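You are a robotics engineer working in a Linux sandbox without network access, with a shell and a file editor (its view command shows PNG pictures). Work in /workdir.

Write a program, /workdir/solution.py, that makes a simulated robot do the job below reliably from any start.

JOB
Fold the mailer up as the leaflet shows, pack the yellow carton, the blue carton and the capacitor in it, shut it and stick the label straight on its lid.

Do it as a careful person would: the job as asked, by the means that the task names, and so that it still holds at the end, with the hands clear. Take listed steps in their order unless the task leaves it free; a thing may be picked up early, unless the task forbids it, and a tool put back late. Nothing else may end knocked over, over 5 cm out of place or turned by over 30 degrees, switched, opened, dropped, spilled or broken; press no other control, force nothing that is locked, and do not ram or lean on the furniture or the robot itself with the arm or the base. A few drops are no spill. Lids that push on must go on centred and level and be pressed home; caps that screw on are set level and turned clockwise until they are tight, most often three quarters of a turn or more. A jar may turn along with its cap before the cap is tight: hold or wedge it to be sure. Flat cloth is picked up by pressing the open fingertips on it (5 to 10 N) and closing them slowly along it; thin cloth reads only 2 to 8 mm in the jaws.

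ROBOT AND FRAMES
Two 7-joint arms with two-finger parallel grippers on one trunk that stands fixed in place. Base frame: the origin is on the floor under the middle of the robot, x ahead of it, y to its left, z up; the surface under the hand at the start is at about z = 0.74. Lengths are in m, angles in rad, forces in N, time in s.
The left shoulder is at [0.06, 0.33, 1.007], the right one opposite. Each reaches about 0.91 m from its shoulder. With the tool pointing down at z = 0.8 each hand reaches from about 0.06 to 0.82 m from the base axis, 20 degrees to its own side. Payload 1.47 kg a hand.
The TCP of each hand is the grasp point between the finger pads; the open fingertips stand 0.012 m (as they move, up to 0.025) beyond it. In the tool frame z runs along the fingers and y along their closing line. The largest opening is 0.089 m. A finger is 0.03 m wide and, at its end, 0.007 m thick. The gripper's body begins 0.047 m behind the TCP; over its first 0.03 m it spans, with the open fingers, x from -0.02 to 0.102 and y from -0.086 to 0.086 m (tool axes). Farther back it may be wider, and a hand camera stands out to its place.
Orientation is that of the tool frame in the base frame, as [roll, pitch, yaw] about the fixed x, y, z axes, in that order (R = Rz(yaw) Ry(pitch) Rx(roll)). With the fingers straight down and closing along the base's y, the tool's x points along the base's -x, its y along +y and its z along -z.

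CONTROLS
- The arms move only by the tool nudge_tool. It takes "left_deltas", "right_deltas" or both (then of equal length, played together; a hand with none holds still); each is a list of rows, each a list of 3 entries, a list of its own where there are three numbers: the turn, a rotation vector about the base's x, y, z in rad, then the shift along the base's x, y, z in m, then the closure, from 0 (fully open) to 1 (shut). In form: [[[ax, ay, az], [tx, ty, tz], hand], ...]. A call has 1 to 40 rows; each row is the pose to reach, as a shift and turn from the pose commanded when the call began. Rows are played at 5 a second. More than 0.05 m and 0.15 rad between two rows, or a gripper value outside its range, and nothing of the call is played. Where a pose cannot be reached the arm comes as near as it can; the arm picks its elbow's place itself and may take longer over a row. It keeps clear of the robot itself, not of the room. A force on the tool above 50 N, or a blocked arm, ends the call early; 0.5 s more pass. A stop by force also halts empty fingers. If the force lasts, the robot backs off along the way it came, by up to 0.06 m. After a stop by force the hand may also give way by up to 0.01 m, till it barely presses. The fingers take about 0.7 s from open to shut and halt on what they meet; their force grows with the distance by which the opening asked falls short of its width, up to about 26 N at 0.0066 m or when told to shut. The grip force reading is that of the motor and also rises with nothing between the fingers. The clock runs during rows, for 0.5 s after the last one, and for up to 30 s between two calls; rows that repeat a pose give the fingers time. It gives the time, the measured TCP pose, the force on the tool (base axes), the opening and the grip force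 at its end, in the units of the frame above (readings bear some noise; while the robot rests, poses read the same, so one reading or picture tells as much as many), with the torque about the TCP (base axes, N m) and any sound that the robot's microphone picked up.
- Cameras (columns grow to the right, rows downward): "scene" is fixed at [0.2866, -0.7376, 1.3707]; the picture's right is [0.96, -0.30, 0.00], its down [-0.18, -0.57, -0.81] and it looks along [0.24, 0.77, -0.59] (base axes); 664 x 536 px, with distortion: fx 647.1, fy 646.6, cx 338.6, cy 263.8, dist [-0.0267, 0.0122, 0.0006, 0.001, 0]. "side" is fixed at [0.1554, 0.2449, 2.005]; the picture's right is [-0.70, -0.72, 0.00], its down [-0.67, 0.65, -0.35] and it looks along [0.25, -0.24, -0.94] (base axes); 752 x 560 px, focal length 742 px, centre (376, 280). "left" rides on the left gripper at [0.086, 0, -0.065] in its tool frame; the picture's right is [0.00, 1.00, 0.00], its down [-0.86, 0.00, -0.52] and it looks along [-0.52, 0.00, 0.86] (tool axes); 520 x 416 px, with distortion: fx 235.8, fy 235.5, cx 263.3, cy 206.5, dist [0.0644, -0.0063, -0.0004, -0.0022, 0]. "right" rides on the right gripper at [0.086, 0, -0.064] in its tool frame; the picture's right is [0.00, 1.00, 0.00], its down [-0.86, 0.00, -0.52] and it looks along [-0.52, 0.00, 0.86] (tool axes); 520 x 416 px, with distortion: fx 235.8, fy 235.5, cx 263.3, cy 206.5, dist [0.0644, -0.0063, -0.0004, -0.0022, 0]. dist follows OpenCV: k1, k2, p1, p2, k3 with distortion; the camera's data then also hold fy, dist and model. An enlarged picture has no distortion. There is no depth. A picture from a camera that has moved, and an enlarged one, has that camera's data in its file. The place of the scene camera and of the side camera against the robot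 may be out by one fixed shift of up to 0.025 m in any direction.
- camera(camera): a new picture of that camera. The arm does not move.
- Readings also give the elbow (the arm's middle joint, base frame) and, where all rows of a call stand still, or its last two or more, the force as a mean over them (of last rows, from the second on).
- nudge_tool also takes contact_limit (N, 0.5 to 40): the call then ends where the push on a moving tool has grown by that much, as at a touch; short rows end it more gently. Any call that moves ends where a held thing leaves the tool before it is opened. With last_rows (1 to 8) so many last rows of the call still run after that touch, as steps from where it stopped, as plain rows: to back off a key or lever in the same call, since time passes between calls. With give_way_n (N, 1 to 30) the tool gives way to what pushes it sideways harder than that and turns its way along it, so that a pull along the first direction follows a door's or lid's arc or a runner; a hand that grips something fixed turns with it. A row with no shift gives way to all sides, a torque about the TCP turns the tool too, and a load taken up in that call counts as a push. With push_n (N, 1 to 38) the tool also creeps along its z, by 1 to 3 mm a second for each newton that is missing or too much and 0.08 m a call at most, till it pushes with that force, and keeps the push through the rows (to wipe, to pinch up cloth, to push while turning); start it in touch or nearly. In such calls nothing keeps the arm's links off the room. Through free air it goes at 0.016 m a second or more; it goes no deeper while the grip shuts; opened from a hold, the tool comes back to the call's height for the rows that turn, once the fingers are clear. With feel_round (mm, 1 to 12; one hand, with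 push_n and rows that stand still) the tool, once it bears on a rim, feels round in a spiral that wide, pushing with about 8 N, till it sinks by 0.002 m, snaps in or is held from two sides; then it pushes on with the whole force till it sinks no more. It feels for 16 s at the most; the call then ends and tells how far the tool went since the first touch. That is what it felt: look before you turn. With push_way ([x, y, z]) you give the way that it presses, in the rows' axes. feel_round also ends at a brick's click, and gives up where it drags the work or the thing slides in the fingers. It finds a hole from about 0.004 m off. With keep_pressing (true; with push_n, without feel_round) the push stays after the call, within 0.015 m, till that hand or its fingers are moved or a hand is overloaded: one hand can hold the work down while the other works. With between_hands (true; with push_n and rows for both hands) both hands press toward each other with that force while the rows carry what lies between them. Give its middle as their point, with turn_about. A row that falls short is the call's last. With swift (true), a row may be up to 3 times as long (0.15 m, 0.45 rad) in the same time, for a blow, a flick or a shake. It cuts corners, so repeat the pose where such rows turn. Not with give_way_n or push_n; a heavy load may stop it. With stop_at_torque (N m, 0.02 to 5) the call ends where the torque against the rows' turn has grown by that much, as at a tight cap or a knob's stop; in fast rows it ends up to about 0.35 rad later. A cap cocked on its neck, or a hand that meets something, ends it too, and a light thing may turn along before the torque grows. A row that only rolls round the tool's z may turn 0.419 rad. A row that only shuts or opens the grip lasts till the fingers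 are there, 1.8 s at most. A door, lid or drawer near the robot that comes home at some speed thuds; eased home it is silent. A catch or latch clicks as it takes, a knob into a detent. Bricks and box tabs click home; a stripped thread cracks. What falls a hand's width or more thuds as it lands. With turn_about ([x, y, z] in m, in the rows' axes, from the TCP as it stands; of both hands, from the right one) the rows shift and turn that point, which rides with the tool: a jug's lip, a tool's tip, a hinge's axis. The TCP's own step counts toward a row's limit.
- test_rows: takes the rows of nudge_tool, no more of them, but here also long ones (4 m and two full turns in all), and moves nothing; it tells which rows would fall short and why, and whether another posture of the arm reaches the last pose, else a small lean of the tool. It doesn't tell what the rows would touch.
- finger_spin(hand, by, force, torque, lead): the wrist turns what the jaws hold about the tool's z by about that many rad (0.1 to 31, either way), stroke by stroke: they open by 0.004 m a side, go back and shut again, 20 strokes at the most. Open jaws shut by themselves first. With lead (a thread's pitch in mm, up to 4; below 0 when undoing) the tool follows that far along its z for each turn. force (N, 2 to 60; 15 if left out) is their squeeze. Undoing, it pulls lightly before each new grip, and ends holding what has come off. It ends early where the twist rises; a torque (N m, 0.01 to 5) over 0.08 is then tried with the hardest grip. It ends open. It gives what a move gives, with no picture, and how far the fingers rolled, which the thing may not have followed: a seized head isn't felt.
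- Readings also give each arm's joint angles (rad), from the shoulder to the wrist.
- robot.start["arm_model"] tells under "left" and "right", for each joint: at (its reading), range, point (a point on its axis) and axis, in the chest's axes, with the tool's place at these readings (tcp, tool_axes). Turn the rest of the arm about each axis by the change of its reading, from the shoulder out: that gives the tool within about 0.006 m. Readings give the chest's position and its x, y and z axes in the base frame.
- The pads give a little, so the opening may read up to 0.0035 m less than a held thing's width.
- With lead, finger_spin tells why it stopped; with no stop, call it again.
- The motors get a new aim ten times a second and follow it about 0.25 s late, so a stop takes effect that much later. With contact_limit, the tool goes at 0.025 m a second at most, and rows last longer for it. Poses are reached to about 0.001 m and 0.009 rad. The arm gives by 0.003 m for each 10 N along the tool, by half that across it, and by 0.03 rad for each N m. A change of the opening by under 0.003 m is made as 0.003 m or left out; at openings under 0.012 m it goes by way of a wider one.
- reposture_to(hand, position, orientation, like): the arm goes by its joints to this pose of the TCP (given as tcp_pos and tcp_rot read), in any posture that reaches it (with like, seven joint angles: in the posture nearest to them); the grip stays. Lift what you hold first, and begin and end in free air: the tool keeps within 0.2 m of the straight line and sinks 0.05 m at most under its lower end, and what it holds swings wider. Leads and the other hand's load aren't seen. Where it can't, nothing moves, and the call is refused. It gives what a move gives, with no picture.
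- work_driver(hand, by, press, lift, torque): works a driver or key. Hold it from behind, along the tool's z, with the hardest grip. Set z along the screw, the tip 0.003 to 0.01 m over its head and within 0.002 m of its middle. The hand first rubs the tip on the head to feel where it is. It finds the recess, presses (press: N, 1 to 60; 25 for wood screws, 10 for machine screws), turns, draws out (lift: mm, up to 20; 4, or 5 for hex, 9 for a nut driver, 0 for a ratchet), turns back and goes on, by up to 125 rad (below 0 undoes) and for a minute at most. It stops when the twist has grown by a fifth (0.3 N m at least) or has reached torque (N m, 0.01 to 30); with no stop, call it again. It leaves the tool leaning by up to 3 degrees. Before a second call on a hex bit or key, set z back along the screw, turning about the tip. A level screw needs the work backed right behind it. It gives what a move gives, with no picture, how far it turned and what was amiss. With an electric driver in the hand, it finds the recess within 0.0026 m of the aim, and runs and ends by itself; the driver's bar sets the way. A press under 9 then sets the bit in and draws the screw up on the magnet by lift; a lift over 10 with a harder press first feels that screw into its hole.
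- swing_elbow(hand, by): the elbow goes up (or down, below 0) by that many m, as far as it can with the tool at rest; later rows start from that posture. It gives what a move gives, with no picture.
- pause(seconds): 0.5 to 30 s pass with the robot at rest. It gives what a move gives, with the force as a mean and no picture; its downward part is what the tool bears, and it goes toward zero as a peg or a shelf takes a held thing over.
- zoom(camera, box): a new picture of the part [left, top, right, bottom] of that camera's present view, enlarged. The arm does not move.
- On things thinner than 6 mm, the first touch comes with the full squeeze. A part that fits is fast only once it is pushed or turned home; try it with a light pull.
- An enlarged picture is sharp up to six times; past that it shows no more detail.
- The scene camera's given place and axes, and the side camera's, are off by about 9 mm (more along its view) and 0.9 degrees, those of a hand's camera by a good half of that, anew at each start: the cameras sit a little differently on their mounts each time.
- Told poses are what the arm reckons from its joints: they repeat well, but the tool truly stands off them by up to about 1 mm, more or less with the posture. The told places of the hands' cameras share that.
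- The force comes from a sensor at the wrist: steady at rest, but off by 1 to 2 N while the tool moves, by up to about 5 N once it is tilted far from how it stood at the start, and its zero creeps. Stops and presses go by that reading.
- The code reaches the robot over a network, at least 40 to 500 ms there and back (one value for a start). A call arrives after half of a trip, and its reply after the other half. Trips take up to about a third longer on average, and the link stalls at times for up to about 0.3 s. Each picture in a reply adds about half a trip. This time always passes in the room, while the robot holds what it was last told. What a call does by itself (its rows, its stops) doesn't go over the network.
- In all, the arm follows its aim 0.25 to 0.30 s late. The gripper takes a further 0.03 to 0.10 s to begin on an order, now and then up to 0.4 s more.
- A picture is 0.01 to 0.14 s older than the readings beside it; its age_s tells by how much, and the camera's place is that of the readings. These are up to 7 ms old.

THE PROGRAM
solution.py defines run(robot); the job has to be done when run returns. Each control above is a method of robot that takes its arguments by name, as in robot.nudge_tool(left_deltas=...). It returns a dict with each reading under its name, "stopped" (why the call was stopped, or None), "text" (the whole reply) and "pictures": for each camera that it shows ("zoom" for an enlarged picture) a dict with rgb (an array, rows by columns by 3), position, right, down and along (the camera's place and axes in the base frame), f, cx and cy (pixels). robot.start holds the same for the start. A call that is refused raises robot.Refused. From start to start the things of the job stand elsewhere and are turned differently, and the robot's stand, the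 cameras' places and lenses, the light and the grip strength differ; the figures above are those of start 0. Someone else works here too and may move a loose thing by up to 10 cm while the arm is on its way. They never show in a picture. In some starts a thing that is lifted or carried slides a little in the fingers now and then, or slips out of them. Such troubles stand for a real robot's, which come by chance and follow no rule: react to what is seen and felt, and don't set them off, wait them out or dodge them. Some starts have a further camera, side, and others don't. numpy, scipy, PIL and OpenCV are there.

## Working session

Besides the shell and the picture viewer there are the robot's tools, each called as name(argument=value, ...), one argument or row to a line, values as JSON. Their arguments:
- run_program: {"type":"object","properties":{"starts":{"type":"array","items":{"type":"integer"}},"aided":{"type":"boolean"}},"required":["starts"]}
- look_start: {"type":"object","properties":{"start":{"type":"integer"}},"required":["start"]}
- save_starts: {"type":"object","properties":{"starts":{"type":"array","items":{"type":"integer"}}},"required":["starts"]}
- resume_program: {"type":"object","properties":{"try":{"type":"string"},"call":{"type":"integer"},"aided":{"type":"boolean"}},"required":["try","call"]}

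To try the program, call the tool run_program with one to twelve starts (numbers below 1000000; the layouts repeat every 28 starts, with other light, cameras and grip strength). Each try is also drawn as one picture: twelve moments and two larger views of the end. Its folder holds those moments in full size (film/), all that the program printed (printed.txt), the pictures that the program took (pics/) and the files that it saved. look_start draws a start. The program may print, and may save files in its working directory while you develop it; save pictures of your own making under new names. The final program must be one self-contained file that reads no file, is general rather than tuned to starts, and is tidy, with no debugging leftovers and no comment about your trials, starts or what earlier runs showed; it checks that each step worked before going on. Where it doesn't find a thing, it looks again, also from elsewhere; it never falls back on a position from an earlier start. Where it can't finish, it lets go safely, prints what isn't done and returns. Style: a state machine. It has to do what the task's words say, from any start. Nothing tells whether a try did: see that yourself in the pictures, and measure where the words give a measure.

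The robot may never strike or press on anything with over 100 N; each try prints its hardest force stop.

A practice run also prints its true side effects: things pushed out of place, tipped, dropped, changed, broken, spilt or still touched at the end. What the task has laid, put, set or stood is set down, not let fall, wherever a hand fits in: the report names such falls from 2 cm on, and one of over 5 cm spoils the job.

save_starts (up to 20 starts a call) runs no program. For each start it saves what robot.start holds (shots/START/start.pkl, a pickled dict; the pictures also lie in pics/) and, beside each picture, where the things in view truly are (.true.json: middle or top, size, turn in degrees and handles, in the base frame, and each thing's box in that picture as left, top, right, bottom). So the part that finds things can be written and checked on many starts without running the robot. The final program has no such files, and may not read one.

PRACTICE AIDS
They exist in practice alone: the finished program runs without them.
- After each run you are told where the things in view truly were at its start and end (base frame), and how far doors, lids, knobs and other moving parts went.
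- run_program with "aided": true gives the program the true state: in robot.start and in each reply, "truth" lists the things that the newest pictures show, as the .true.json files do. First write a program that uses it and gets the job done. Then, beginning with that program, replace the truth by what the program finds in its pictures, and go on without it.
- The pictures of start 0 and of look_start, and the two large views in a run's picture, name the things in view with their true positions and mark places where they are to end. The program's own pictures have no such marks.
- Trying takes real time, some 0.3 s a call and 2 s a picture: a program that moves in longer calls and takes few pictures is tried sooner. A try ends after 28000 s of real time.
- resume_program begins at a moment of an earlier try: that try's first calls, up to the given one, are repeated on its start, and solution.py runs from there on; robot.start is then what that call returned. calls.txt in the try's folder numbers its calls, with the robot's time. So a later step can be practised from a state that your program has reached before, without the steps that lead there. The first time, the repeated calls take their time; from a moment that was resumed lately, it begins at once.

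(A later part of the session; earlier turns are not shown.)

run_program(
  starts=[85,86,87,88,89,91,95,100,101,103,104,106],
  aided=true,
)

```text
start 85: the program ran to its end; ended at 930 s after 413 calls; force stops 0; side effects: none; picture: runs/081_start85/film.png
truly, at the start (base frame, m): mailer middle [0.518, 0.068, 0.741], turned -98.0 degrees; yellow carton middle [0.786, 0.303, 0.749], turned 27.0 degrees; mailer inside top [0.522, 0.068, 0.743], turned -98.0 degrees; blue carton middle [0.709, 0.259, 0.748], turned 84.0 degrees; capacitor middle [0.509, 0.395, 0.749], turned 121.0 degrees; label middle [0.694, -0.235, 0.816], turned -69.0 degrees; mailer right inner wall middle [0.494, -0.11, 0.741], turned to -0.0 degrees (shut 90.0, open 0.0); mailer left inner wall middle [0.543, 0.247, 0.741], turned to -0.0 degrees (shut 90.0, open 0.0); mailer right wall top middle [0.498, -0.079, 0.741], turned to -0.0 degrees (shut 90.0, open 0.0); mailer left front ear middle [0.454, 0.183, 0.741], turned to -0.0 degrees (shut 90.0, open 0.0); mailer left wall top middle [0.538, 0.215, 0.741], turned to -0.0 degrees (shut 90.0, open 0.0); mailer right outer wall middle [0.503, -0.046, 0.741], turned to -0.0 degrees (shut 90.0, open 0.0); mailer right front ear middle [0.425, -0.025, 0.741], turned to -0.0 degrees (shut 90.0, open 0.0); mailer left outer wall middle [0.534, 0.183, 0.741], turned to -0.0 degrees (shut 90.0, open 0.0); mailer right back ear middle [0.583, -0.046, 0.741], turned to 0.0 degrees (shut 90.0, open 0.0); mailer front wall middle [0.438, 0.079, 0.741], turned to -0.0 degrees (shut 90.0, open 0.0)
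truly, at the end (base frame, m): mailer middle [0.513, -0.002, 0.741], turned -93.0 degrees; yellow carton middle [0.514, 0.043, 0.752], turned -3.0 degrees; mailer inside top [0.517, -0.002, 0.743], turned -93.0 degrees; blue carton middle [0.509, -0.048, 0.751], turned -2.0 degrees; capacitor middle [0.512, 0.0, 0.752], turned -3.0 degrees; label middle [0.512, -0.023, 0.8], turned -93.0 degrees; mailer right wall top middle [0.509, -0.084, 0.8], turned to 90.9 degrees (shut 90.0, open 0.0); mailer left wall top middle [0.517, 0.081, 0.8], turned to 92.5 degrees (shut 90.0, open 0.0); mailer right front ear middle [0.48, -0.083, 0.77], turned to 89.4 degrees (shut 90.0, open 0.0); mailer left front ear middle [0.488, 0.082, 0.77], turned to 89.4 degrees (shut 90.0, open 0.0); mailer right outer wall middle [0.509, -0.088, 0.771], turned to 89.5 degrees (shut 90.0, open 0.0); mailer right lid wing middle [0.511, -0.075, 0.777], turned to 94.1 degrees (shut 90.0, open 0.0); mailer right inner wall middle [0.509, -0.081, 0.772], turned to 88.4 degrees (shut 90.0, open 0.0); mailer left outer wall middle [0.517, 0.084, 0.771], turned to 89.5 degrees (shut 90.0, open 0.0); mailer left lid wing middle [0.518, 0.07, 0.777], turned to 96.4 degrees (shut 90.0, open 0.0); mailer left inner wall middle [0.517, 0.077, 0.772], turned to 86.8 degrees (shut 90.0, open 0.0)
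truly, parts that move: mailer right inner wall turns from 90 (shut) to 0 (open) degrees: -0 at the start, -0 to 109.3 on the way, 88.4 at the end; mailer left inner wall turns from 90 (shut) to 0 (open) degrees: -0 at the start, -0 to 108.1 on the way, 86.8 at the end; mailer right wall top turns from 90 (shut) to 0 (open) degrees: -0 at the start, -0.9 to 98.3 on the way, 90.9 at the end; mailer left front ear turns from 90 (shut) to 0 (open) degrees: -0 at the start, -7.8 to 145.9 on the way, 89.4 at the end; mailer left wall top turns from 90 (shut) to 0 (open) degrees: -0 at the start, -0.2 to 97.3 on the way, 92.5 at the end; mailer right outer wall turns from 90 (shut) to 0 (open) degrees: -0 at the start, -0 to 90.4 on the way, 89.5 at the end; mailer right front ear turns from 90 (shut) to 0 (open) degrees: -0 at the start, -7.8 to 148.4 on the way, 89.4 at the end; mailer left outer wall turns from 90 (shut) to 0 (open) degrees: -0 at the start, -0 to 90.4 on the way, 89.5 at the end
The mailer is folded, packed, shut and labelled.

start 86: the program ran to its end; ended at 969 s after 435 calls; force stops 0; side effects: none; picture: runs/081_start86/film.png
truly, at the start (base frame, m): mailer middle [0.584, 0.092, 0.741], turned -121.0 degrees; yellow carton middle [0.698, 0.347, 0.749], turned 140.0 degrees; mailer inside top [0.588, 0.09, 0.743], turned -121.0 degrees; blue carton middle [0.511, 0.433, 0.748], turned 23.0 degrees; capacitor middle [0.46, 0.242, 0.749], turned -125.0 degrees; label middle [0.618, -0.23, 0.816], turned -117.0 degrees; mailer right front ear middle [0.462, 0.043, 0.741], turned to -0.0 degrees (shut 90.0, open 0.0); mailer right inner wall middle [0.491, -0.062, 0.741], turned to -0.0 degrees (shut 90.0, open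 0.0); mailer right wall top middle [0.508, -0.035, 0.741], turned to -0.0 degrees (shut 90.0, open 0.0); mailer right outer wall middle [0.525, -0.007, 0.741], turned to -0.0 degrees (shut 90.0, open 0.0); mailer front wall middle [0.515, 0.134, 0.741], turned to 0.0 degrees (shut 90.0, open 0.0); mailer right back ear middle [0.598, -0.039, 0.741], turned to 0.0 degrees (shut 90.0, open 0.0); mailer back wall middle [0.654, 0.05, 0.741], turned to -0.0 degrees (shut 90.0, open 0.0); mailer left front ear middle [0.57, 0.223, 0.741], turned to -0.0 degrees (shut 90.0, open 0.0); mailer right lid wing middle [0.672, -0.073, 0.741], turned to 0.0 degrees (shut 90.0, open 0.0); label feeder middle [0.661, -0.252, 0.777], turned -117.0 degrees
truly, at the end (base frame, m): mailer middle [0.482, 0.071, 0.741], turned -87.0 degrees; yellow carton middle [0.476, 0.118, 0.752], turned 4.0 degrees; mailer inside top [0.486, 0.071, 0.743], turned -87.0 degrees; blue carton middle [0.481, 0.028, 0.751], turned -87.0 degrees; capacitor middle [0.48, 0.073, 0.752], turned -177.0 degrees; label middle [0.483, 0.05, 0.8], turned -87.0 degrees; mailer right wall top middle [0.486, -0.012, 0.8], turned to 93.2 degrees (shut 90.0, open 0.0); mailer left wall top middle [0.478, 0.154, 0.801], turned to 89.6 degrees (shut 90.0, open 0.0); mailer left front ear middle [0.448, 0.152, 0.77], turned to 89.4 degrees (shut 90.0, open 0.0); mailer right front ear middle [0.457, -0.013, 0.77], turned to 89.4 degrees (shut 90.0, open 0.0); mailer right outer wall middle [0.486, -0.015, 0.771], turned to 89.5 degrees (shut 90.0, open 0.0); mailer left outer wall middle [0.478, 0.157, 0.771], turned to 89.5 degrees (shut 90.0, open 0.0); mailer right lid wing middle [0.487, -0.002, 0.777], turned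 to 94.5 degrees (shut 90.0, open 0.0); mailer right inner wall middle [0.486, -0.008, 0.771], turned to 86.1 degrees (shut 90.0, open 0.0); mailer left lid wing middle [0.479, 0.144, 0.777], turned to 94.1 degrees (shut 90.0, open 0.0); mailer left inner wall middle [0.478, 0.15, 0.772], turned to 89.7 degrees (shut 90.0, open 0.0)
truly, parts that move: mailer right front ear turns from 90 (shut) to 0 (open) degrees: -0 at the start, -7 to 148.1 on the way, 89.4 at the end; mailer right inner wall turns from 90 (shut) to 0 (open) degrees: -0 at the start, -0 to 107.6 on the way, 86.1 at the end; mailer right wall top turns from 90 (shut) to 0 (open) degrees: -0 at the start, -0.9 to 99.5 on the way, 93.2 at the end; mailer right outer wall turns from 90 (shut) to 0 (open) degrees: -0 at the start, -0 to 90.4 on the way, 89.5 at the end; mailer front wall turns from 90 (shut) to 0 (open) degrees: 0 at the start, 0 to 139.9 on the way, 89.3 at the end; mailer right back ear turns from 90 (shut) to 0 (open) degrees: 0 at the start, -24.2 to 142.4 on the way, 89.5 at the end; mailer back wall turns from 90 (shut) to 0 (open) degrees: -0 at the start, -0 to 146.7 on the way, 91.2 at the end; mailer left front ear turns from 90 (shut) to 0 (open) degrees: -0 at the start, -7 to 149.5 on the way, 89.4 at the end
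The mailer is folded, packed, shut and labelled.

start 87: the program ran to its end; ended at 1035 s after 434 calls; force stops 0; side effects: none; picture: runs/081_start87/film.png
truly, at the start (base frame, m): mailer middle [0.497, -0.109, 0.741], turned -58.0 degrees; yellow carton middle [0.469, 0.265, 0.749], turned -79.0 degrees; mailer inside top [0.501, -0.107, 0.743], turned -58.0 degrees; blue carton middle [0.56, 0.166, 0.748], turned -120.0 degrees; capacitor middle [0.736, 0.115, 0.749], turned 129.0 degrees; label middle [0.612, -0.357, 0.816], turned -109.0 degrees; mailer left inner wall middle [0.402, 0.045, 0.741], turned to -0.0 degrees (shut 90.0, open 0.0); mailer left wall top middle [0.419, 0.017, 0.741], turned to -0.0 degrees (shut 90.0, open 0.0); mailer left back ear middle [0.51, 0.022, 0.741], turned to 0.0 degrees (shut 90.0, open 0.0); mailer left outer wall middle [0.437, -0.01, 0.741], turned to -0.0 degrees (shut 90.0, open 0.0); mailer front wall middle [0.429, -0.151, 0.741], turned to 0.0 degrees (shut 90.0, open 0.0); mailer left lid wing middle [0.583, 0.057, 0.741], turned to 0.0 degrees (shut 90.0, open 0.0); mailer right front ear middle [0.485, -0.24, 0.741], turned to -0.0 degrees (shut 90.0, open 0.0); mailer left front ear middle [0.374, -0.061, 0.741], turned to -0.0 degrees (shut 90.0, open 0.0); mailer right outer wall middle [0.558, -0.207, 0.741], turned to -0.0 degrees (shut 90.0, open 0.0); mailer right wall top middle [0.575, -0.235, 0.741], turned to -0.0 degrees (shut 90.0, open 0.0)
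truly, at the end (base frame, m): mailer middle [0.522, -0.027, 0.741], turned -90.0 degrees; yellow carton middle [0.519, 0.022, 0.752], turned 178.0 degrees; mailer inside top [0.526, -0.027, 0.743], turned -90.0 degrees; blue carton middle [0.523, -0.073, 0.751], turned 90.0 degrees; capacitor middle [0.518, -0.026, 0.752], turned -179.0 degrees; label middle [0.521, -0.046, 0.8], turned -90.0 degrees; mailer right wall top middle [0.522, -0.109, 0.8], turned to 93.0 degrees (shut 90.0, open 0.0); mailer left wall top middle [0.522, 0.056, 0.8], turned to 91.6 degrees (shut 90.0, open 0.0); mailer right front ear middle [0.493, -0.109, 0.77], turned to 89.4 degrees (shut 90.0, open 0.0); mailer right outer wall middle [0.522, -0.113, 0.771], turned to 89.5 degrees (shut 90.0, open 0.0); mailer left front ear middle [0.493, 0.056, 0.77], turned to 89.4 degrees (shut 90.0, open 0.0); mailer right lid wing middle [0.523, -0.1, 0.777], turned to 93.2 degrees (shut 90.0, open 0.0); mailer right inner wall middle [0.522, -0.106, 0.771], turned to 86.3 degrees (shut 90.0, open 0.0); mailer left outer wall middle [0.522, 0.059, 0.771], turned to 89.5 degrees (shut 90.0, open 0.0); mailer left lid wing middle [0.523, 0.046, 0.777], turned to 94.4 degrees (shut 90.0, open 0.0); mailer left inner wall middle [0.522, 0.052, 0.772], turned to 87.7 degrees (shut 90.0, open 0.0)
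truly, parts that move: mailer left inner wall turns from 90 (shut) to 0 (open) degrees: -0 at the start, -0 to 109.4 on the way, 87.7 at the end; mailer left wall top turns from 90 (shut) to 0 (open) degrees: -0 at the start, -0.1 to 94.4 on the way, 91.6 at the end; mailer left back ear turns from 90 (shut) to 0 (open) degrees: 0 at the start, -16.6 to 146.1 on the way, 89.5 at the end; mailer left outer wall turns from 90 (shut) to 0 (open) degrees: -0 at the start, -0 to 90.4 on the way, 89.5 at the end; mailer front wall turns from 90 (shut) to 0 (open) degrees: 0 at the start, 0 to 138.9 on the way, 89.3 at the end; mailer left lid wing turns from 90 (shut) to 0 (open) degrees: 0 at the start, 0 to 161.1 on the way, 94.4 at the end; mailer right front ear turns from 90 (shut) to 0 (open) degrees: -0 at the start, -5.9 to 148.2 on the way, 89.4 at the end; mailer left front ear turns from 90 (shut) to 0 (open) degrees: -0 at the start, -5.9 to 148.5 on the way, 89.4 at the end
The mailer is folded, packed, shut and labelled.

start 88: the program ran to its end; ended at 646 s after 287 calls; force stops 5, the hardest at 65 N; side effects: sp box front is still touched; picture: runs/081_start88/film.png
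truly, at the start (base frame, m): mailer middle [0.482, -0.072, 0.741], turned -84.0 degrees; yellow carton middle [0.628, 0.151, 0.749], turned -52.0 degrees; mailer inside top [0.486, -0.072, 0.743], turned -84.0 degrees; blue carton middle [0.532, 0.151, 0.748], turned -159.0 degrees; capacitor middle [0.59, 0.232, 0.749], turned 19.0 degrees; label middle [0.542, -0.372, 0.816], turned -115.0 degrees; mailer right front ear middle [0.413, -0.185, 0.741], turned to -0.0 degrees (shut 90.0, open 0.0); mailer right outer wall middle [0.493, -0.187, 0.741], turned to -0.0 degrees (shut 90.0, open 0.0); mailer right wall top middle [0.497, -0.22, 0.741], turned to -0.0 degrees (shut 90.0, open 0.0); mailer right inner wall middle [0.5, -0.252, 0.741], turned to -0.0 degrees (shut 90.0, open 0.0); mailer front wall middle [0.401, -0.081, 0.741], turned to 0.0 degrees (shut 90.0, open 0.0); mailer left inner wall middle [0.463, 0.107, 0.741], turned to -0.0 degrees (shut 90.0, open 0.0); mailer left wall top middle [0.467, 0.075, 0.741], turned to -0.0 degrees (shut 90.0, open 0.0); mailer right back ear middle [0.571, -0.169, 0.741], turned to 0.0 degrees (shut 90.0, open 0.0); mailer left outer wall middle [0.47, 0.043, 0.741], turned to -0.0 degrees (shut 90.0, open 0.0); mailer left front ear middle [0.392, 0.024, 0.741], turned to -0.0 degrees (shut 90.0, open 0.0)
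truly, at the end (base frame, m): mailer middle [0.484, 0.006, 0.742], turned -95.0 degrees; yellow carton middle [0.676, 0.217, 0.749], turned -52.0 degrees; mailer inside top [0.488, 0.006, 0.743], turned -95.0 degrees; blue carton middle [0.577, 0.313, 0.748], turned -158.0 degrees; capacitor middle [0.59, 0.232, 0.749], turned 19.0 degrees; label middle [0.542, -0.372, 0.816], turned -115.0 degrees; mailer right front ear middle [0.447, -0.075, 0.771], turned to 85.7 degrees (shut 90.0, open 0.0); mailer front wall middle [0.432, 0.011, 0.771], turned to 87.2 degrees (shut 90.0, open 0.0); mailer right back ear middle [0.51, -0.082, 0.772], turned to 82.1 degrees (shut 90.0, open 0.0); mailer right outer wall middle [0.475, -0.109, 0.742], turned to 0.8 degrees (shut 90.0, open 0.0); mailer left wall top middle [0.496, 0.149, 0.756], turned to 81.1 degrees (shut 90.0, open 0.0); mailer left inner wall middle [0.495, 0.138, 0.786], turned to 21.3 degrees (shut 90.0, open 0.0); mailer right wall top middle [0.472, -0.142, 0.742], turned to 0.5 degrees (shut 90.0, open 0.0); mailer back wall middle [0.54, 0.002, 0.771], turned to 82.2 degrees (shut 90.0, open 0.0); mailer left outer wall middle [0.494, 0.121, 0.747], turned to 10.8 degrees (shut 90.0, open 0.0); mailer right lid wing middle [0.542, -0.095, 0.85], turned to -0.2 degrees (shut 90.0, open 0.0)
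truly, parts that move: mailer right front ear turns from 90 (shut) to 0 (open) degrees: -0 at the start, -5.8 to 148.6 on the way, 85.7 at the end; mailer right outer wall turns from 90 (shut) to 0 (open) degrees: -0 at the start, -0 to 6.6 on the way, 0.8 at the end; mailer right wall top turns from 90 (shut) to 0 (open) degrees: -0 at the start, -0.9 to 0.7 on the way, 0.5 at the end; mailer right inner wall turns from 90 (shut) to 0 (open) degrees: -0 at the start, -0.1 to 1 on the way, 0.4 at the end; mailer front wall turns from 90 (shut) to 0 (open) degrees: 0 at the start, 0 to 138.9 on the way, 87.2 at the end; mailer left inner wall turns from 90 (shut) to 0 (open) degrees: -0 at the start, -0 to 45.2 on the way, 21.3 at the end; mailer left wall top turns from 90 (shut) to 0 (open) degrees: -0 at the start, -0.2 to 155.7 on the way, 81.1 at the end; mailer right back ear turns from 90 (shut) to 0 (open) degrees: 0 at the start, -20.5 to 142 on the way, 82.1 at the end
left lock: the side wall has not locked
left lock: stopped in row 5 (left hand): the force on the tool passed its limit at 65 N (the readings are from
left lock: stopped in row 3 (left hand): the force on the tool passed its limit at 50 N (the readings are from
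left lock: stopped in row 5 (left hand): the force on the tool passed its limit at 50 N (the readings are from
left lock: stopped in row 5 (left hand): the force on the tool passed its limit at 50 N (the readings are from
left lock: stopped in row 4 (left hand): the force on the tool passed its limit at 50 N (the readings are from

start 89: the program ran to its end; ended at 1064 s after 430 calls; force stops 0; side effects: none; picture: runs/081_start89/film.png
truly, at the start (base frame, m): mailer middle [0.589, -0.015, 0.741], turned -67.0 degrees; yellow carton middle [0.643, 0.196, 0.749], turned 97.0 degrees; mailer inside top [0.593, -0.014, 0.743], turned -67.0 degrees; blue carton middle [0.691, 0.295, 0.748], turned 32.0 degrees; capacitor middle [0.515, 0.247, 0.749], turned -32.0 degrees; label middle [0.688, -0.387, 0.816], turned -88.0 degrees; mailer left inner wall middle [0.518, 0.15, 0.741], turned to -0.0 degrees (shut 90.0, open 0.0); mailer left wall top middle [0.531, 0.121, 0.741], turned to -0.0 degrees (shut 90.0, open 0.0); mailer left outer wall middle [0.544, 0.091, 0.741], turned to -0.0 degrees (shut 90.0, open 0.0); mailer left front ear middle [0.475, 0.05, 0.741], turned to -0.0 degrees (shut 90.0, open 0.0); mailer left back ear middle [0.621, 0.113, 0.741], turned to 0.0 degrees (shut 90.0, open 0.0); mailer left lid wing middle [0.699, 0.136, 0.741], turned to 0.0 degrees (shut 90.0, open 0.0); mailer front wall middle [0.515, -0.047, 0.741], turned to 0.0 degrees (shut 90.0, open 0.0); mailer right front ear middle [0.558, -0.143, 0.741], turned to -0.0 degrees (shut 90.0, open 0.0); mailer back wall middle [0.664, 0.017, 0.741], turned to -0.0 degrees (shut 90.0, open 0.0); mailer lid middle [0.737, 0.048, 0.741], turned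 to -0.0 degrees (shut 90.0, open 0.0)
truly, at the end (base frame, m): mailer middle [0.514, -0.002, 0.741], turned -89.0 degrees; yellow carton middle [0.511, 0.046, 0.752], turned 0.0 degrees; mailer inside top [0.518, -0.002, 0.743], turned -89.0 degrees; blue carton middle [0.512, -0.049, 0.751], turned 1.0 degrees; capacitor middle [0.511, 0.0, 0.752], turned -179.0 degrees; label middle [0.514, -0.022, 0.8], turned -89.0 degrees; mailer right wall top middle [0.515, -0.085, 0.8], turned to 93.1 degrees (shut 90.0, open 0.0); mailer left wall top middle [0.513, 0.081, 0.8], turned to 92.1 degrees (shut 90.0, open 0.0); mailer right front ear middle [0.486, -0.085, 0.77], turned to 89.4 degrees (shut 90.0, open 0.0); mailer left front ear middle [0.483, 0.08, 0.77], turned to 89.4 degrees (shut 90.0, open 0.0); mailer right outer wall middle [0.515, -0.088, 0.771], turned to 89.5 degrees (shut 90.0, open 0.0); mailer left outer wall middle [0.513, 0.084, 0.771], turned to 89.5 degrees (shut 90.0, open 0.0); mailer right lid wing middle [0.516, -0.075, 0.777], turned to 93.2 degrees (shut 90.0, open 0.0); mailer right inner wall middle [0.515, -0.081, 0.771], turned to 86.2 degrees (shut 90.0, open 0.0); mailer left lid wing middle [0.514, 0.071, 0.777], turned to 95.0 degrees (shut 90.0, open 0.0); mailer left inner wall middle [0.513, 0.077, 0.772], turned to 87.2 degrees (shut 90.0, open 0.0)
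truly, parts that move: mailer left inner wall turns from 90 (shut) to 0 (open) degrees: -0 at the start, -0 to 108.9 on the way, 87.2 at the end; mailer left wall top turns from 90 (shut) to 0 (open) degrees: -0 at the start, -0.2 to 96.1 on the way, 92.1 at the end; mailer left outer wall turns from 90 (shut) to 0 (open) degrees: -0 at the start, -0 to 90.4 on the way, 89.5 at the end; mailer left front ear turns from 90 (shut) to 0 (open) degrees: -0 at the start, -5.9 to 149.7 on the way, 89.4 at the end; mailer left back ear turns from 90 (shut) to 0 (open) degrees: 0 at the start, -20.4 to 143 on the way, 89.5 at the end; mailer left lid wing turns from 90 (shut) to 0 (open) degrees: 0 at the start, 0 to 162 on the way, 95 at the end; mailer front wall turns from 90 (shut) to 0 (open) degrees: 0 at the start, 0 to 138.9 on the way, 89.3 at the end; mailer right front ear turns from 90 (shut) to 0 (open) degrees: -0 at the start, -5.9 to 151.7 on the way, 89.4 at the end
The mailer is folded, packed, shut and labelled.

start 91: the program ran to its end; ended at 1131 s after 457 calls; force stops 0; side effects: none; picture: runs/081_start91/film.png
truly, at the start (base frame, m): mailer middle [0.556, -0.079, 0.741], turned -113.0 degrees; yellow carton middle [0.79, 0.2, 0.749], turned 49.0 degrees; mailer inside top [0.56, -0.081, 0.743], turned -113.0 degrees; blue carton middle [0.489, 0.117, 0.748], turned 50.0 degrees; capacitor middle [0.611, 0.181, 0.749], turned -175.0 degrees; label middle [0.502, -0.361, 0.816], turned -112.0 degrees; mailer right front ear middle [0.442, -0.144, 0.741], turned to -0.0 degrees (shut 90.0, open 0.0); mailer right inner wall middle [0.486, -0.245, 0.741], turned to -0.0 degrees (shut 90.0, open 0.0); mailer right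 wall top middle [0.498, -0.216, 0.741], turned to -0.0 degrees (shut 90.0, open 0.0); mailer right outer wall middle [0.511, -0.185, 0.741], turned to -0.0 degrees (shut 90.0, open 0.0); label feeder middle [0.547, -0.379, 0.777], turned -112.0 degrees; mailer right back ear middle [0.588, -0.207, 0.741], turned to 0.0 degrees (shut 90.0, open 0.0); mailer front wall middle [0.482, -0.047, 0.741], turned to 0.0 degrees (shut 90.0, open 0.0); mailer left front ear middle [0.524, 0.049, 0.741], turned to -0.0 degrees (shut 90.0, open 0.0); mailer back wall middle [0.631, -0.111, 0.741], turned to -0.0 degrees (shut 90.0, open 0.0); mailer right lid wing middle [0.667, -0.23, 0.741], turned to 0.0 degrees (shut 90.0, open 0.0)
truly, at the end (base frame, m): mailer middle [0.535, 0.062, 0.741], turned -85.0 degrees; yellow carton middle [0.528, 0.107, 0.752], turned 2.0 degrees; mailer inside top [0.539, 0.062, 0.743], turned -85.0 degrees; blue carton middle [0.536, 0.014, 0.751], turned -175.0 degrees; capacitor middle [0.532, 0.062, 0.752], turned 6.0 degrees; label middle [0.536, 0.042, 0.8], turned -85.0 degrees; mailer right wall top middle [0.543, -0.021, 0.8], turned to 93.0 degrees (shut 90.0, open 0.0); mailer left wall top middle [0.527, 0.144, 0.801], turned to 86.5 degrees (shut 90.0, open 0.0); mailer right front ear middle [0.513, -0.023, 0.77], turned to 89.4 degrees (shut 90.0, open 0.0); mailer left front ear middle [0.498, 0.141, 0.77], turned to 89.4 degrees (shut 90.0, open 0.0); mailer right outer wall middle [0.543, -0.024, 0.771], turned to 89.5 degrees (shut 90.0, open 0.0); mailer left outer wall middle [0.527, 0.147, 0.771], turned to 89.5 degrees (shut 90.0, open 0.0); mailer right lid wing middle [0.543, -0.01, 0.777], turned to 95.1 degrees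 (shut 90.0, open 0.0); mailer left lid wing middle [0.529, 0.134, 0.777], turned to 95.9 degrees (shut 90.0, open 0.0); mailer left inner wall middle [0.527, 0.14, 0.772], turned to 92.8 degrees (shut 90.0, open 0.0); mailer right inner wall middle [0.542, -0.017, 0.771], turned to 86.3 degrees (shut 90.0, open 0.0)
truly, parts that move: mailer right front ear turns from 90 (shut) to 0 (open) degrees: -0 at the start, -6.7 to 150.1 on the way, 89.4 at the end; mailer right inner wall turns from 90 (shut) to 0 (open) degrees: -0 at the start, -0 to 108.4 on the way, 86.3 at the end; mailer right wall top turns from 90 (shut) to 0 (open) degrees: -0 at the start, -0.9 to 99.4 on the way, 93 at the end; mailer right outer wall turns from 90 (shut) to 0 (open) degrees: -0 at the start, -0 to 90.4 on the way, 89.5 at the end; mailer right back ear turns from 90 (shut) to 0 (open) degrees: 0 at the start, -21.4 to 143.3 on the way, 89.5 at the end; mailer front wall turns from 90 (shut) to 0 (open) degrees: 0 at the start, 0 to 139.7 on the way, 89.3 at the end; mailer left front ear turns from 90 (shut) to 0 (open) degrees: -0 at the start, -6.7 to 149.5 on the way, 89.4 at the end; mailer back wall turns from 90 (shut) to 0 (open) degrees: -0 at the start, -0.4 to 145.7 on the way, 91.2 at the end
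The mailer is folded, packed, shut and labelled.

start 95: the program ran to its end; ended at 1186 s after 532 calls; force stops 0; side effects: none; picture: runs/081_start95/film.png
truly, at the start (base frame, m): mailer middle [0.597, 0.13, 0.741], turned 152.0 degrees; yellow carton middle [0.561, 0.48, 0.749], turned 149.0 degrees; mailer inside top [0.595, 0.127, 0.743], turned 152.0 degrees; blue carton middle [0.691, 0.353, 0.748], turned 123.0 degrees; capacitor middle [0.52, 0.334, 0.749], turned 99.0 degrees; label middle [0.509, -0.194, 0.816], turned -112.0 degrees; mailer right lid wing middle [0.437, 0.034, 0.741], turned to 0.0 degrees (shut 90.0, open 0.0); mailer lid middle [0.521, -0.011, 0.741], turned to -0.0 degrees (shut 90.0, open 0.0); mailer tuck flap middle [0.486, -0.078, 0.741], turned to -0.0 degrees (shut 90.0, open 0.0); mailer right back ear middle [0.467, 0.109, 0.741], turned to 0.0 degrees (shut 90.0, open 0.0); mailer back wall middle [0.559, 0.058, 0.741], turned to -0.0 degrees (shut 90.0, open 0.0); mailer left lid wing middle [0.606, -0.057, 0.741], turned to 0.0 degrees (shut 90.0, open 0.0); mailer right outer wall middle [0.495, 0.184, 0.741], turned to -0.0 degrees (shut 90.0, open 0.0); mailer left back ear middle [0.652, 0.011, 0.741], turned to 0.0 degrees (shut 90.0, open 0.0); mailer right wall top middle [0.466, 0.2, 0.741], turned to -0.0 degrees (shut 90.0, open 0.0); label feeder middle [0.554, -0.212, 0.777], turned -112.0 degrees
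truly, at the end (base frame, m): mailer middle [0.535, 0.223, 0.741], turned -88.0 degrees; yellow carton middle [0.53, 0.27, 0.752], turned -1.0 degrees; mailer inside top [0.539, 0.223, 0.743], turned -88.0 degrees; blue carton middle [0.53, 0.176, 0.751], turned 2.0 degrees; capacitor middle [0.529, 0.223, 0.752], turned 3.0 degrees; label middle [0.533, 0.204, 0.8], turned -87.0 degrees; mailer right wall top middle [0.538, 0.14, 0.8], turned to 93.0 degrees (shut 90.0, open 0.0); mailer left wall top middle [0.532, 0.306, 0.8], turned to 92.2 degrees (shut 90.0, open 0.0); mailer left front ear middle [0.503, 0.304, 0.77], turned to 89.4 degrees (shut 90.0, open 0.0); mailer right front ear middle [0.509, 0.139, 0.77], turned to 89.4 degrees (shut 90.0, open 0.0); mailer right outer wall middle [0.538, 0.137, 0.771], turned to 89.5 degrees (shut 90.0, open 0.0); mailer right lid wing middle [0.539, 0.149, 0.777], turned to 91.6 degrees (shut 90.0, open 0.0); mailer left outer wall middle [0.532, 0.309, 0.771], turned to 89.5 degrees (shut 90.0, open 0.0); mailer right inner wall middle [0.538, 0.144, 0.771], turned to 86.3 degrees (shut 90.0, open 0.0); mailer left lid wing middle [0.534, 0.296, 0.777], turned to 95.0 degrees (shut 90.0, open 0.0); mailer left inner wall middle [0.532, 0.302, 0.772], turned to 87.1 degrees (shut 90.0, open 0.0)
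truly, parts that move: mailer right lid wing turns from 90 (shut) to 0 (open) degrees: 0 at the start, 0 to 158.2 on the way, 91.6 at the end; mailer lid turns from 90 (shut) to 0 (open) degrees: -0 at the start, -4.7 to 91.5 on the way, 91.5 at the end; mailer tuck flap turns from 90 (shut) to 0 (open) degrees: -0 at the start, -1.1 to 131 on the way, 88.1 at the end; mailer right back ear turns from 90 (shut) to 0 (open) degrees: 0 at the start, -22.7 to 139 on the way, 89.5 at the end; mailer back wall turns from 90 (shut) to 0 (open) degrees: -0 at the start, -0 to 146.2 on the way, 91.2 at the end; mailer left lid wing turns from 90 (shut) to 0 (open) degrees: 0 at the start, 0 to 162.8 on the way, 95 at the end; mailer right outer wall turns from 90 (shut) to 0 (open) degrees: -0 at the start, -0 to 90.4 on the way, 89.5 at the end; mailer left back ear turns from 90 (shut) to 0 (open) degrees: 0 at the start, -22.7 to 145.3 on the way, 89.5 at the end
crease: left hand out of reach, approached as far as the arm can: row 1 (row 1: joint 6, 7 at its end (1 is at
The mailer is folded, packed, shut and labelled.

start 100: the program ran to its end; ended at 1098 s after 454 calls; force stops 1, the hardest at 50 N; side effects: none; picture: runs/081_start100/film.png
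truly, at the start (base frame, m): mailer middle [0.545, 0.016, 0.741], turned -108.0 degrees; yellow carton middle [0.524, 0.242, 0.749], turned 57.0 degrees; mailer inside top [0.548, 0.015, 0.743], turned -108.0 degrees; blue carton middle [0.737, 0.246, 0.748], turned 81.0 degrees; capacitor middle [0.764, 0.168, 0.749], turned 143.0 degrees; label middle [0.66, -0.338, 0.816], turned -75.0 degrees; mailer left inner wall middle [0.601, 0.187, 0.741], turned to -0.0 degrees (shut 90.0, open 0.0); mailer right wall top middle [0.498, -0.125, 0.741], turned to -0.0 degrees (shut 90.0, open 0.0); mailer right front ear middle [0.436, -0.059, 0.741], turned to -0.0 degrees (shut 90.0, open 0.0); mailer right inner wall middle [0.488, -0.155, 0.741], turned to -0.0 degrees (shut 90.0, open 0.0); mailer right outer wall middle [0.509, -0.094, 0.741], turned to -0.0 degrees (shut 90.0, open 0.0); mailer left wall top middle [0.591, 0.157, 0.741], turned to -0.0 degrees (shut 90.0, open 0.0); mailer right back ear middle [0.587, -0.109, 0.741], turned to 0.0 degrees (shut 90.0, open 0.0); mailer left front ear middle [0.502, 0.141, 0.741], turned to -0.0 degrees (shut 90.0, open 0.0); mailer left outer wall middle [0.581, 0.126, 0.741], turned to -0.0 degrees (shut 90.0, open 0.0); mailer front wall middle [0.468, 0.041, 0.741], turned to 0.0 degrees (shut 90.0, open 0.0)
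truly, at the end (base frame, m): mailer middle [0.528, -0.006, 0.741], turned -97.0 degrees; yellow carton middle [0.532, 0.04, 0.752], turned -8.0 degrees; mailer inside top [0.532, -0.007, 0.743], turned -97.0 degrees; blue carton middle [0.521, -0.051, 0.751], turned -8.0 degrees; capacitor middle [0.528, -0.005, 0.752], turned 172.0 degrees; label middle [0.524, -0.024, 0.8], turned -97.0 degrees; mailer left wall top middle [0.539, 0.076, 0.801], turned to 90.2 degrees (shut 90.0, open 0.0); mailer right wall top middle [0.517, -0.088, 0.8], turned to 93.2 degrees (shut 90.0, open 0.0); mailer left front ear middle [0.51, 0.079, 0.77], turned to 89.4 degrees (shut 90.0, open 0.0); mailer right front ear middle [0.488, -0.085, 0.77], turned to 89.4 degrees (shut 90.0, open 0.0); mailer left outer wall middle [0.539, 0.079, 0.771], turned to 89.5 degrees (shut 90.0, open 0.0); mailer right outer wall middle [0.517, -0.092, 0.771], turned to 89.5 degrees (shut 90.0, open 0.0); mailer left lid wing middle [0.539, 0.065, 0.777], turned to 95.0 degrees (shut 90.0, open 0.0); mailer left inner wall middle [0.538, 0.072, 0.772], turned to 89.1 degrees (shut 90.0, open 0.0); mailer right lid wing middle [0.52, -0.079, 0.777], turned to 94.7 degrees (shut 90.0, open 0.0); mailer right inner wall middle [0.518, -0.085, 0.771], turned to 86.1 degrees (shut 90.0, open 0.0)
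truly, parts that move: mailer left inner wall turns from 90 (shut) to 0 (open) degrees: -0 at the start, -0 to 109.2 on the way, 89.1 at the end; mailer right wall top turns from 90 (shut) to 0 (open) degrees: -0 at the start, -1 to 99.2 on the way, 93.2 at the end; mailer right front ear turns from 90 (shut) to 0 (open) degrees: -0 at the start, -5.9 to 150.8 on the way, 89.4 at the end; mailer right inner wall turns from 90 (shut) to 0 (open) degrees: -0 at the start, -0 to 109.1 on the way, 86.1 at the end; mailer right outer wall turns from 90 (shut) to 0 (open) degrees: -0 at the start, -0 to 90.4 on the way, 89.5 at the end; mailer left wall top turns from 90 (shut) to 0 (open) degrees: -0 at the start, -0.2 to 92.5 on the way, 90.2 at the end; mailer right back ear turns from 90 (shut) to 0 (open) degrees: 0 at the start, -19.2 to 141.2 on the way, 89.5 at the end; mailer left front ear turns from 90 (shut) to 0 (open) degrees: -0 at the start, -5.9 to 149.1 on the way, 89.4 at the end
yellow: the yellow carton is not between the fingers
The mailer is folded, packed, shut and labelled.

start 101: the program ran to its end; ended at 1112 s after 471 calls; force stops 1, the hardest at 50 N; side effects: none; picture: runs/081_start101/film.png
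truly, at the start (base frame, m): mailer middle [0.448, 0.028, 0.741], turned -117.0 degrees; yellow carton middle [0.437, 0.261, 0.749], turned 85.0 degrees; mailer inside top [0.452, 0.026, 0.743], turned -117.0 degrees; blue carton middle [0.625, 0.215, 0.748], turned 42.0 degrees; capacitor middle [0.433, 0.343, 0.749], turned 103.0 degrees; label middle [0.537, -0.279, 0.816], turned -77.0 degrees; mailer right back ear middle [0.471, -0.101, 0.741], turned to 0.0 degrees (shut 90.0, open 0.0); mailer right wall top middle [0.38, -0.104, 0.741], turned to -0.0 degrees (shut 90.0, open 0.0); mailer right outer wall middle [0.396, -0.074, 0.741], turned to -0.0 degrees (shut 90.0, open 0.0); mailer right inner wall middle [0.366, -0.132, 0.741], turned to -0.0 degrees (shut 90.0, open 0.0); mailer right lid wing middle [0.547, -0.131, 0.741], turned to 0.0 degrees (shut 90.0, open 0.0); label feeder middle [0.585, -0.268, 0.777], turned -77.0 degrees; mailer left inner wall middle [0.531, 0.189, 0.741], turned to -0.0 degrees (shut 90.0, open 0.0); mailer back wall middle [0.521, -0.009, 0.741], turned to -0.0 degrees (shut 90.0, open 0.0); mailer right front ear middle [0.33, -0.029, 0.741], turned to -0.0 degrees (shut 90.0, open 0.0); mailer left wall top middle [0.516, 0.16, 0.741], turned to -0.0 degrees (shut 90.0, open 0.0)
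truly, at the end (base frame, m): mailer middle [0.508, 0.14, 0.741], turned -80.0 degrees; yellow carton middle [0.497, 0.184, 0.752], turned -170.0 degrees; mailer inside top [0.512, 0.141, 0.743], turned -80.0 degrees; blue carton middle [0.511, 0.093, 0.751], turned -80.0 degrees; capacitor middle [0.504, 0.14, 0.752], turned 9.0 degrees; label middle [0.51, 0.12, 0.8], turned -80.0 degrees; mailer right wall top middle [0.522, 0.058, 0.8], turned to 93.0 degrees (shut 90.0, open 0.0); mailer left wall top middle [0.494, 0.221, 0.8], turned to 91.8 degrees (shut 90.0, open 0.0); mailer right front ear middle [0.493, 0.054, 0.77], turned to 89.4 degrees (shut 90.0, open 0.0); mailer right outer wall middle [0.522, 0.055, 0.771], turned to 89.5 degrees (shut 90.0, open 0.0); mailer left front ear middle [0.465, 0.217, 0.77], turned to 89.4 degrees (shut 90.0, open 0.0); mailer right lid wing middle [0.521, 0.068, 0.777], turned to 94.1 degrees (shut 90.0, open 0.0); mailer right inner wall middle [0.521, 0.062, 0.771], turned to 86.3 degrees (shut 90.0, open 0.0); mailer left outer wall middle [0.494, 0.225, 0.771], turned to 89.5 degrees (shut 90.0, open 0.0); mailer left lid wing middle [0.497, 0.211, 0.777], turned to 96.0 degrees (shut 90.0, open 0.0); mailer right back ear middle [0.55, 0.063, 0.769], turned to 89.5 degrees (shut 90.0, open 0.0)
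truly, parts that move: mailer right back ear turns from 90 (shut) to 0 (open) degrees: 0 at the start, -22.6 to 141.6 on the way, 89.5 at the end; mailer right wall top turns from 90 (shut) to 0 (open) degrees: -0 at the start, -0.9 to 99.2 on the way, 93 at the end; mailer right outer wall turns from 90 (shut) to 0 (open) degrees: -0 at the start, -0.1 to 90.4 on the way, 89.5 at the end; mailer right inner wall turns from 90 (shut) to 0 (open) degrees: -0 at the start, -0 to 108.1 on the way, 86.3 at the end; mailer right lid wing turns from 90 (shut) to 0 (open) degrees: 0 at the start, 0 to 160.8 on the way, 94.1 at the end; mailer left inner wall turns from 90 (shut) to 0 (open) degrees: -0 at the start, -0 to 108.9 on the way, 87.5 at the end; mailer back wall turns from 90 (shut) to 0 (open) degrees: -0 at the start, -0 to 146.1 on the way, 91.2 at the end; mailer right front ear turns from 90 (shut) to 0 (open) degrees: -0 at the start, -6.7 to 150.2 on the way, 89.4 at the end
The mailer is folded, packed, shut and labelled.

start 103: the program ran to its end; ended at 959 s after 437 calls; force stops 0; side effects: none; picture: runs/081_start103/film.png
truly, at the start (base frame, m): mailer middle [0.474, 0.038, 0.741], turned -86.0 degrees; yellow carton middle [0.671, 0.236, 0.749], turned -3.0 degrees; mailer inside top [0.478, 0.038, 0.743], turned -86.0 degrees; blue carton middle [0.569, 0.33, 0.748], turned 6.0 degrees; capacitor middle [0.705, 0.317, 0.749], turned -103.0 degrees; label middle [0.484, -0.348, 0.816], turned -85.0 degrees; mailer left inner wall middle [0.461, 0.218, 0.741], turned to -0.0 degrees (shut 90.0, open 0.0); mailer left wall top middle [0.463, 0.186, 0.741], turned to -0.0 degrees (shut 90.0, open 0.0); mailer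 right outer wall middle [0.483, -0.077, 0.741], turned to -0.0 degrees (shut 90.0, open 0.0); mailer right wall top middle [0.485, -0.11, 0.741], turned to -0.0 degrees (shut 90.0, open 0.0); mailer right front ear middle [0.402, -0.072, 0.741], turned to -0.0 degrees (shut 90.0, open 0.0); mailer right inner wall middle [0.487, -0.142, 0.741], turned to -0.0 degrees (shut 90.0, open 0.0); mailer left outer wall middle [0.465, 0.153, 0.741], turned to -0.0 degrees (shut 90.0, open 0.0); mailer left back ear middle [0.546, 0.149, 0.741], turned to 0.0 degrees (shut 90.0, open 0.0); mailer right back ear middle [0.561, -0.061, 0.741], turned to 0.0 degrees (shut 90.0, open 0.0); mailer front wall middle [0.394, 0.032, 0.741], turned to -0.0 degrees (shut 90.0, open 0.0)
truly, at the end (base frame, m): mailer middle [0.48, 0.079, 0.741], turned -82.0 degrees; yellow carton middle [0.473, 0.128, 0.752], turned -172.0 degrees; mailer inside top [0.484, 0.08, 0.743], turned -82.0 degrees; blue carton middle [0.484, 0.035, 0.751], turned -82.0 degrees; capacitor middle [0.478, 0.081, 0.752], turned -173.0 degrees; label middle [0.484, 0.061, 0.8], turned -82.0 degrees; mailer right wall top middle [0.491, -0.003, 0.8], turned to 92.9 degrees (shut 90.0, open 0.0); mailer left wall top middle [0.469, 0.161, 0.801], turned to 88.5 degrees (shut 90.0, open 0.0); mailer right front ear middle [0.462, -0.007, 0.77], turned to 89.4 degrees (shut 90.0, open 0.0); mailer left front ear middle [0.44, 0.157, 0.77], turned to 89.4 degrees (shut 90.0, open 0.0); mailer right outer wall middle [0.492, -0.006, 0.771], turned to 89.5 degrees (shut 90.0, open 0.0); mailer left outer wall middle [0.468, 0.165, 0.771], turned to 89.5 degrees (shut 90.0, open 0.0); mailer right lid wing middle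 [0.491, 0.008, 0.777], turned to 95.5 degrees (shut 90.0, open 0.0); mailer right inner wall middle [0.491, 0.001, 0.771], turned to 86.4 degrees (shut 90.0, open 0.0); mailer left lid wing middle [0.471, 0.152, 0.777], turned to 94.2 degrees (shut 90.0, open 0.0); mailer left inner wall middle [0.469, 0.158, 0.772], turned to 90.8 degrees (shut 90.0, open 0.0)
truly, parts that move: mailer left inner wall turns from 90 (shut) to 0 (open) degrees: -0 at the start, -0 to 109.4 on the way, 90.8 at the end; mailer left wall top turns from 90 (shut) to 0 (open) degrees: -0 at the start, -0.2 to 96.2 on the way, 88.5 at the end; mailer right outer wall turns from 90 (shut) to 0 (open) degrees: -0 at the start, -0 to 90.4 on the way, 89.5 at the end; mailer right wall top turns from 90 (shut) to 0 (open) degrees: -0 at the start, -1 to 99.5 on the way, 92.9 at the end; mailer right front ear turns from 90 (shut) to 0 (open) degrees: -0 at the start, -7.5 to 151.1 on the way, 89.4 at the end; mailer right inner wall turns from 90 (shut) to 0 (open) degrees: -0 at the start, -0 to 108.2 on the way, 86.4 at the end; mailer left outer wall turns from 90 (shut) to 0 (open) degrees: -0 at the start, -0 to 90.4 on the way, 89.5 at the end; mailer left back ear turns from 90 (shut) to 0 (open) degrees: 0 at the start, -21.4 to 144.1 on the way, 89.5 at the end
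align: a finger has met something at the yellow carton
The mailer is folded, packed, shut and labelled.

start 104: the program ran to its end; ended at 1099 s after 489 calls; force stops 0; side effects: none; picture: runs/081_start104/film.png
truly, at the start (base frame, m): mailer middle [0.562, 0.028, 0.741], turned 94.0 degrees; yellow carton middle [0.712, 0.317, 0.749], turned -101.0 degrees; mailer inside top [0.558, 0.028, 0.743], turned 94.0 degrees; blue carton middle [0.553, 0.392, 0.748], turned -157.0 degrees; capacitor middle [0.501, 0.304, 0.749], turned 41.0 degrees; label middle [0.581, -0.247, 0.816], turned -105.0 degrees; mailer left lid wing middle [0.409, -0.08, 0.741], turned to 0.0 degrees (shut 90.0, open 0.0); mailer right inner wall middle [0.548, 0.208, 0.741], turned to -0.0 degrees (shut 90.0, open 0.0); mailer left back ear middle [0.491, -0.083, 0.741], turned to 0.0 degrees (shut 90.0, open 0.0); mailer lid middle [0.402, 0.016, 0.741], turned to -0.0 degrees (shut 90.0, open 0.0); mailer tuck flap middle [0.327, 0.01, 0.741], turned to -0.0 degrees (shut 90.0, open 0.0); mailer right wall top middle [0.551, 0.176, 0.741], turned to -0.0 degrees (shut 90.0, open 0.0); mailer back wall middle [0.481, 0.022, 0.741], turned to -0.0 degrees (shut 90.0, open 0.0); mailer right outer wall middle [0.553, 0.143, 0.741], turned to -0.0 degrees (shut 90.0, open 0.0); mailer right back ear middle [0.475, 0.127, 0.741], turned to 0.0 degrees (shut 90.0, open 0.0); mailer left outer wall middle [0.571, -0.087, 0.741], turned to -0.0 degrees (shut 90.0, open 0.0)
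truly, at the end (base frame, m): mailer middle [0.466, 0.07, 0.741], turned -91.0 degrees; yellow carton middle [0.464, 0.118, 0.752], turned 179.0 degrees; mailer inside top [0.47, 0.07, 0.743], turned -91.0 degrees; blue carton middle [0.463, 0.025, 0.751], turned 180.0 degrees; capacitor middle [0.464, 0.072, 0.752], turned -1.0 degrees; label middle [0.464, 0.051, 0.8], turned -91.0 degrees; mailer left wall top middle [0.468, 0.153, 0.801], turned to 88.3 degrees (shut 90.0, open 0.0); mailer right wall top middle [0.465, -0.013, 0.801], turned to 90.1 degrees (shut 90.0, open 0.0); mailer left front ear middle [0.438, 0.153, 0.77], turned to 89.4 degrees (shut 90.0, open 0.0); mailer left outer wall middle [0.468, 0.156, 0.771], turned to 89.5 degrees (shut 90.0, open 0.0); mailer right outer wall middle [0.465, -0.016, 0.771], turned to 89.5 degrees (shut 90.0, open 0.0); mailer right front ear middle [0.436, -0.012, 0.77], turned to 89.4 degrees (shut 90.0, open 0.0); mailer left lid wing middle [0.469, 0.143, 0.777], turned to 94.9 degrees (shut 90.0, open 0.0); mailer left inner wall middle [0.468, 0.149, 0.772], turned to 91.0 degrees (shut 90.0, open 0.0); mailer right lid wing middle [0.466, -0.003, 0.777], turned to 92.4 degrees (shut 90.0, open 0.0); mailer right inner wall middle [0.465, -0.009, 0.772], turned to 89.2 degrees (shut 90.0, open 0.0)
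truly, parts that move: mailer left lid wing turns from 90 (shut) to 0 (open) degrees: 0 at the start, -0.1 to 162.2 on the way, 94.9 at the end; mailer right inner wall turns from 90 (shut) to 0 (open) degrees: -0 at the start, -0 to 108.8 on the way, 89.2 at the end; mailer left back ear turns from 90 (shut) to 0 (open) degrees: 0 at the start, -23.4 to 143.3 on the way, 89.5 at the end; mailer lid turns from 90 (shut) to 0 (open) degrees: -0 at the start, -5.7 to 91.5 on the way, 91.5 at the end; mailer tuck flap turns from 90 (shut) to 0 (open) degrees: -0 at the start, -1.2 to 128.4 on the way, 88.1 at the end; mailer right wall top turns from 90 (shut) to 0 (open) degrees: -0 at the start, -0.9 to 99.3 on the way, 90.1 at the end; mailer back wall turns from 90 (shut) to 0 (open) degrees: -0 at the start, -0.1 to 146.4 on the way, 91.2 at the end; mailer right outer wall turns from 90 (shut) to 0 (open) degrees: -0 at the start, -0.1 to 90.4 on the way, 89.5 at the end
The mailer is folded, packed, shut and labelled.

start 106: the program ran to its end; ended at 1065 s after 430 calls; force stops 0; side effects: none; picture: runs/081_start106/film.png
truly, at the start (base frame, m): mailer middle [0.546, -0.005, 0.741], turned -79.0 degrees; yellow carton middle [0.728, 0.235, 0.749], turned 142.0 degrees; mailer inside top [0.55, -0.004, 0.743], turned -79.0 degrees; blue carton middle [0.629, 0.264, 0.748], turned 50.0 degrees; capacitor middle [0.523, 0.302, 0.749], turned -149.0 degrees; label middle [0.508, -0.358, 0.816], turned -99.0 degrees; mailer right front ear middle [0.489, -0.123, 0.741], turned to -0.0 degrees (shut 90.0, open 0.0); mailer left inner wall middle [0.51, 0.172, 0.741], turned to -0.0 degrees (shut 90.0, open 0.0); mailer right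 outer wall middle [0.569, -0.118, 0.741], turned to -0.0 degrees (shut 90.0, open 0.0); mailer left wall top middle [0.517, 0.141, 0.741], turned to -0.0 degrees (shut 90.0, open 0.0); mailer right wall top middle [0.575, -0.15, 0.741], turned to -0.0 degrees (shut 90.0, open 0.0); mailer front wall middle [0.467, -0.021, 0.741], turned to 0.0 degrees (shut 90.0, open 0.0); mailer right inner wall middle [0.582, -0.182, 0.741], turned to -0.0 degrees (shut 90.0, open 0.0); mailer left outer wall middle [0.523, 0.108, 0.741], turned to -0.0 degrees (shut 90.0, open 0.0); mailer left front ear middle [0.447, 0.082, 0.741], turned to -0.0 degrees (shut 90.0, open 0.0); mailer right back ear middle [0.645, -0.092, 0.741], turned to 0.0 degrees (shut 90.0, open 0.0)
truly, at the end (base frame, m): mailer middle [0.533, 0.056, 0.741], turned -82.0 degrees; yellow carton middle [0.523, 0.103, 0.752], turned -172.0 degrees; mailer inside top [0.537, 0.056, 0.743], turned -82.0 degrees; blue carton middle [0.536, 0.01, 0.751], turned -82.0 degrees; capacitor middle [0.53, 0.058, 0.752], turned -172.0 degrees; label middle [0.535, 0.037, 0.8], turned -81.0 degrees; mailer right wall top middle [0.545, -0.026, 0.8], turned to 91.6 degrees (shut 90.0, open 0.0); mailer left wall top middle [0.521, 0.138, 0.8], turned to 92.1 degrees (shut 90.0, open 0.0); mailer right front ear middle [0.515, -0.03, 0.77], turned to 89.4 degrees (shut 90.0, open 0.0); mailer left front ear middle [0.492, 0.133, 0.77], turned to 89.4 degrees (shut 90.0, open 0.0); mailer right outer wall middle [0.545, -0.029, 0.771], turned to 89.5 degrees (shut 90.0, open 0.0); mailer left outer wall middle [0.521, 0.141, 0.771], turned to 89.5 degrees (shut 90.0, open 0.0); mailer right lid wing middle [0.544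, -0.016, 0.777], turned to 95.0 degrees (shut 90.0, open 0.0); mailer right inner wall middle [0.544, -0.022, 0.772], turned to 87.7 degrees (shut 90.0, open 0.0); mailer left lid wing middle [0.524, 0.128, 0.777], turned to 95.1 degrees (shut 90.0, open 0.0); mailer left inner wall middle [0.522, 0.134, 0.772], turned to 87.2 degrees (shut 90.0, open 0.0)
truly, parts that move: mailer right front ear turns from 90 (shut) to 0 (open) degrees: -0 at the start, -6.7 to 149.1 on the way, 89.4 at the end; mailer left inner wall turns from 90 (shut) to 0 (open) degrees: -0 at the start, -0 to 109 on the way, 87.2 at the end; mailer right outer wall turns from 90 (shut) to 0 (open) degrees: -0 at the start, -0 to 90.4 on the way, 89.5 at the end; mailer left wall top turns from 90 (shut) to 0 (open) degrees: -0 at the start, -0.2 to 98.1 on the way, 92.1 at the end; mailer right wall top turns from 90 (shut) to 0 (open) degrees: -0 at the start, -0.9 to 99.5 on the way, 91.6 at the end; mailer front wall turns from 90 (shut) to 0 (open) degrees: 0 at the start, 0 to 139.6 on the way, 89.3 at the end; mailer right inner wall turns from 90 (shut) to 0 (open) degrees: -0 at the start, -0 to 109.3 on the way, 87.7 at the end; mailer left outer wall turns from 90 (shut) to 0 (open) degrees: -0 at the start, -0 to 90.4 on the way, 89.5 at the end
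The mailer is folded, packed, shut and labelled.
```

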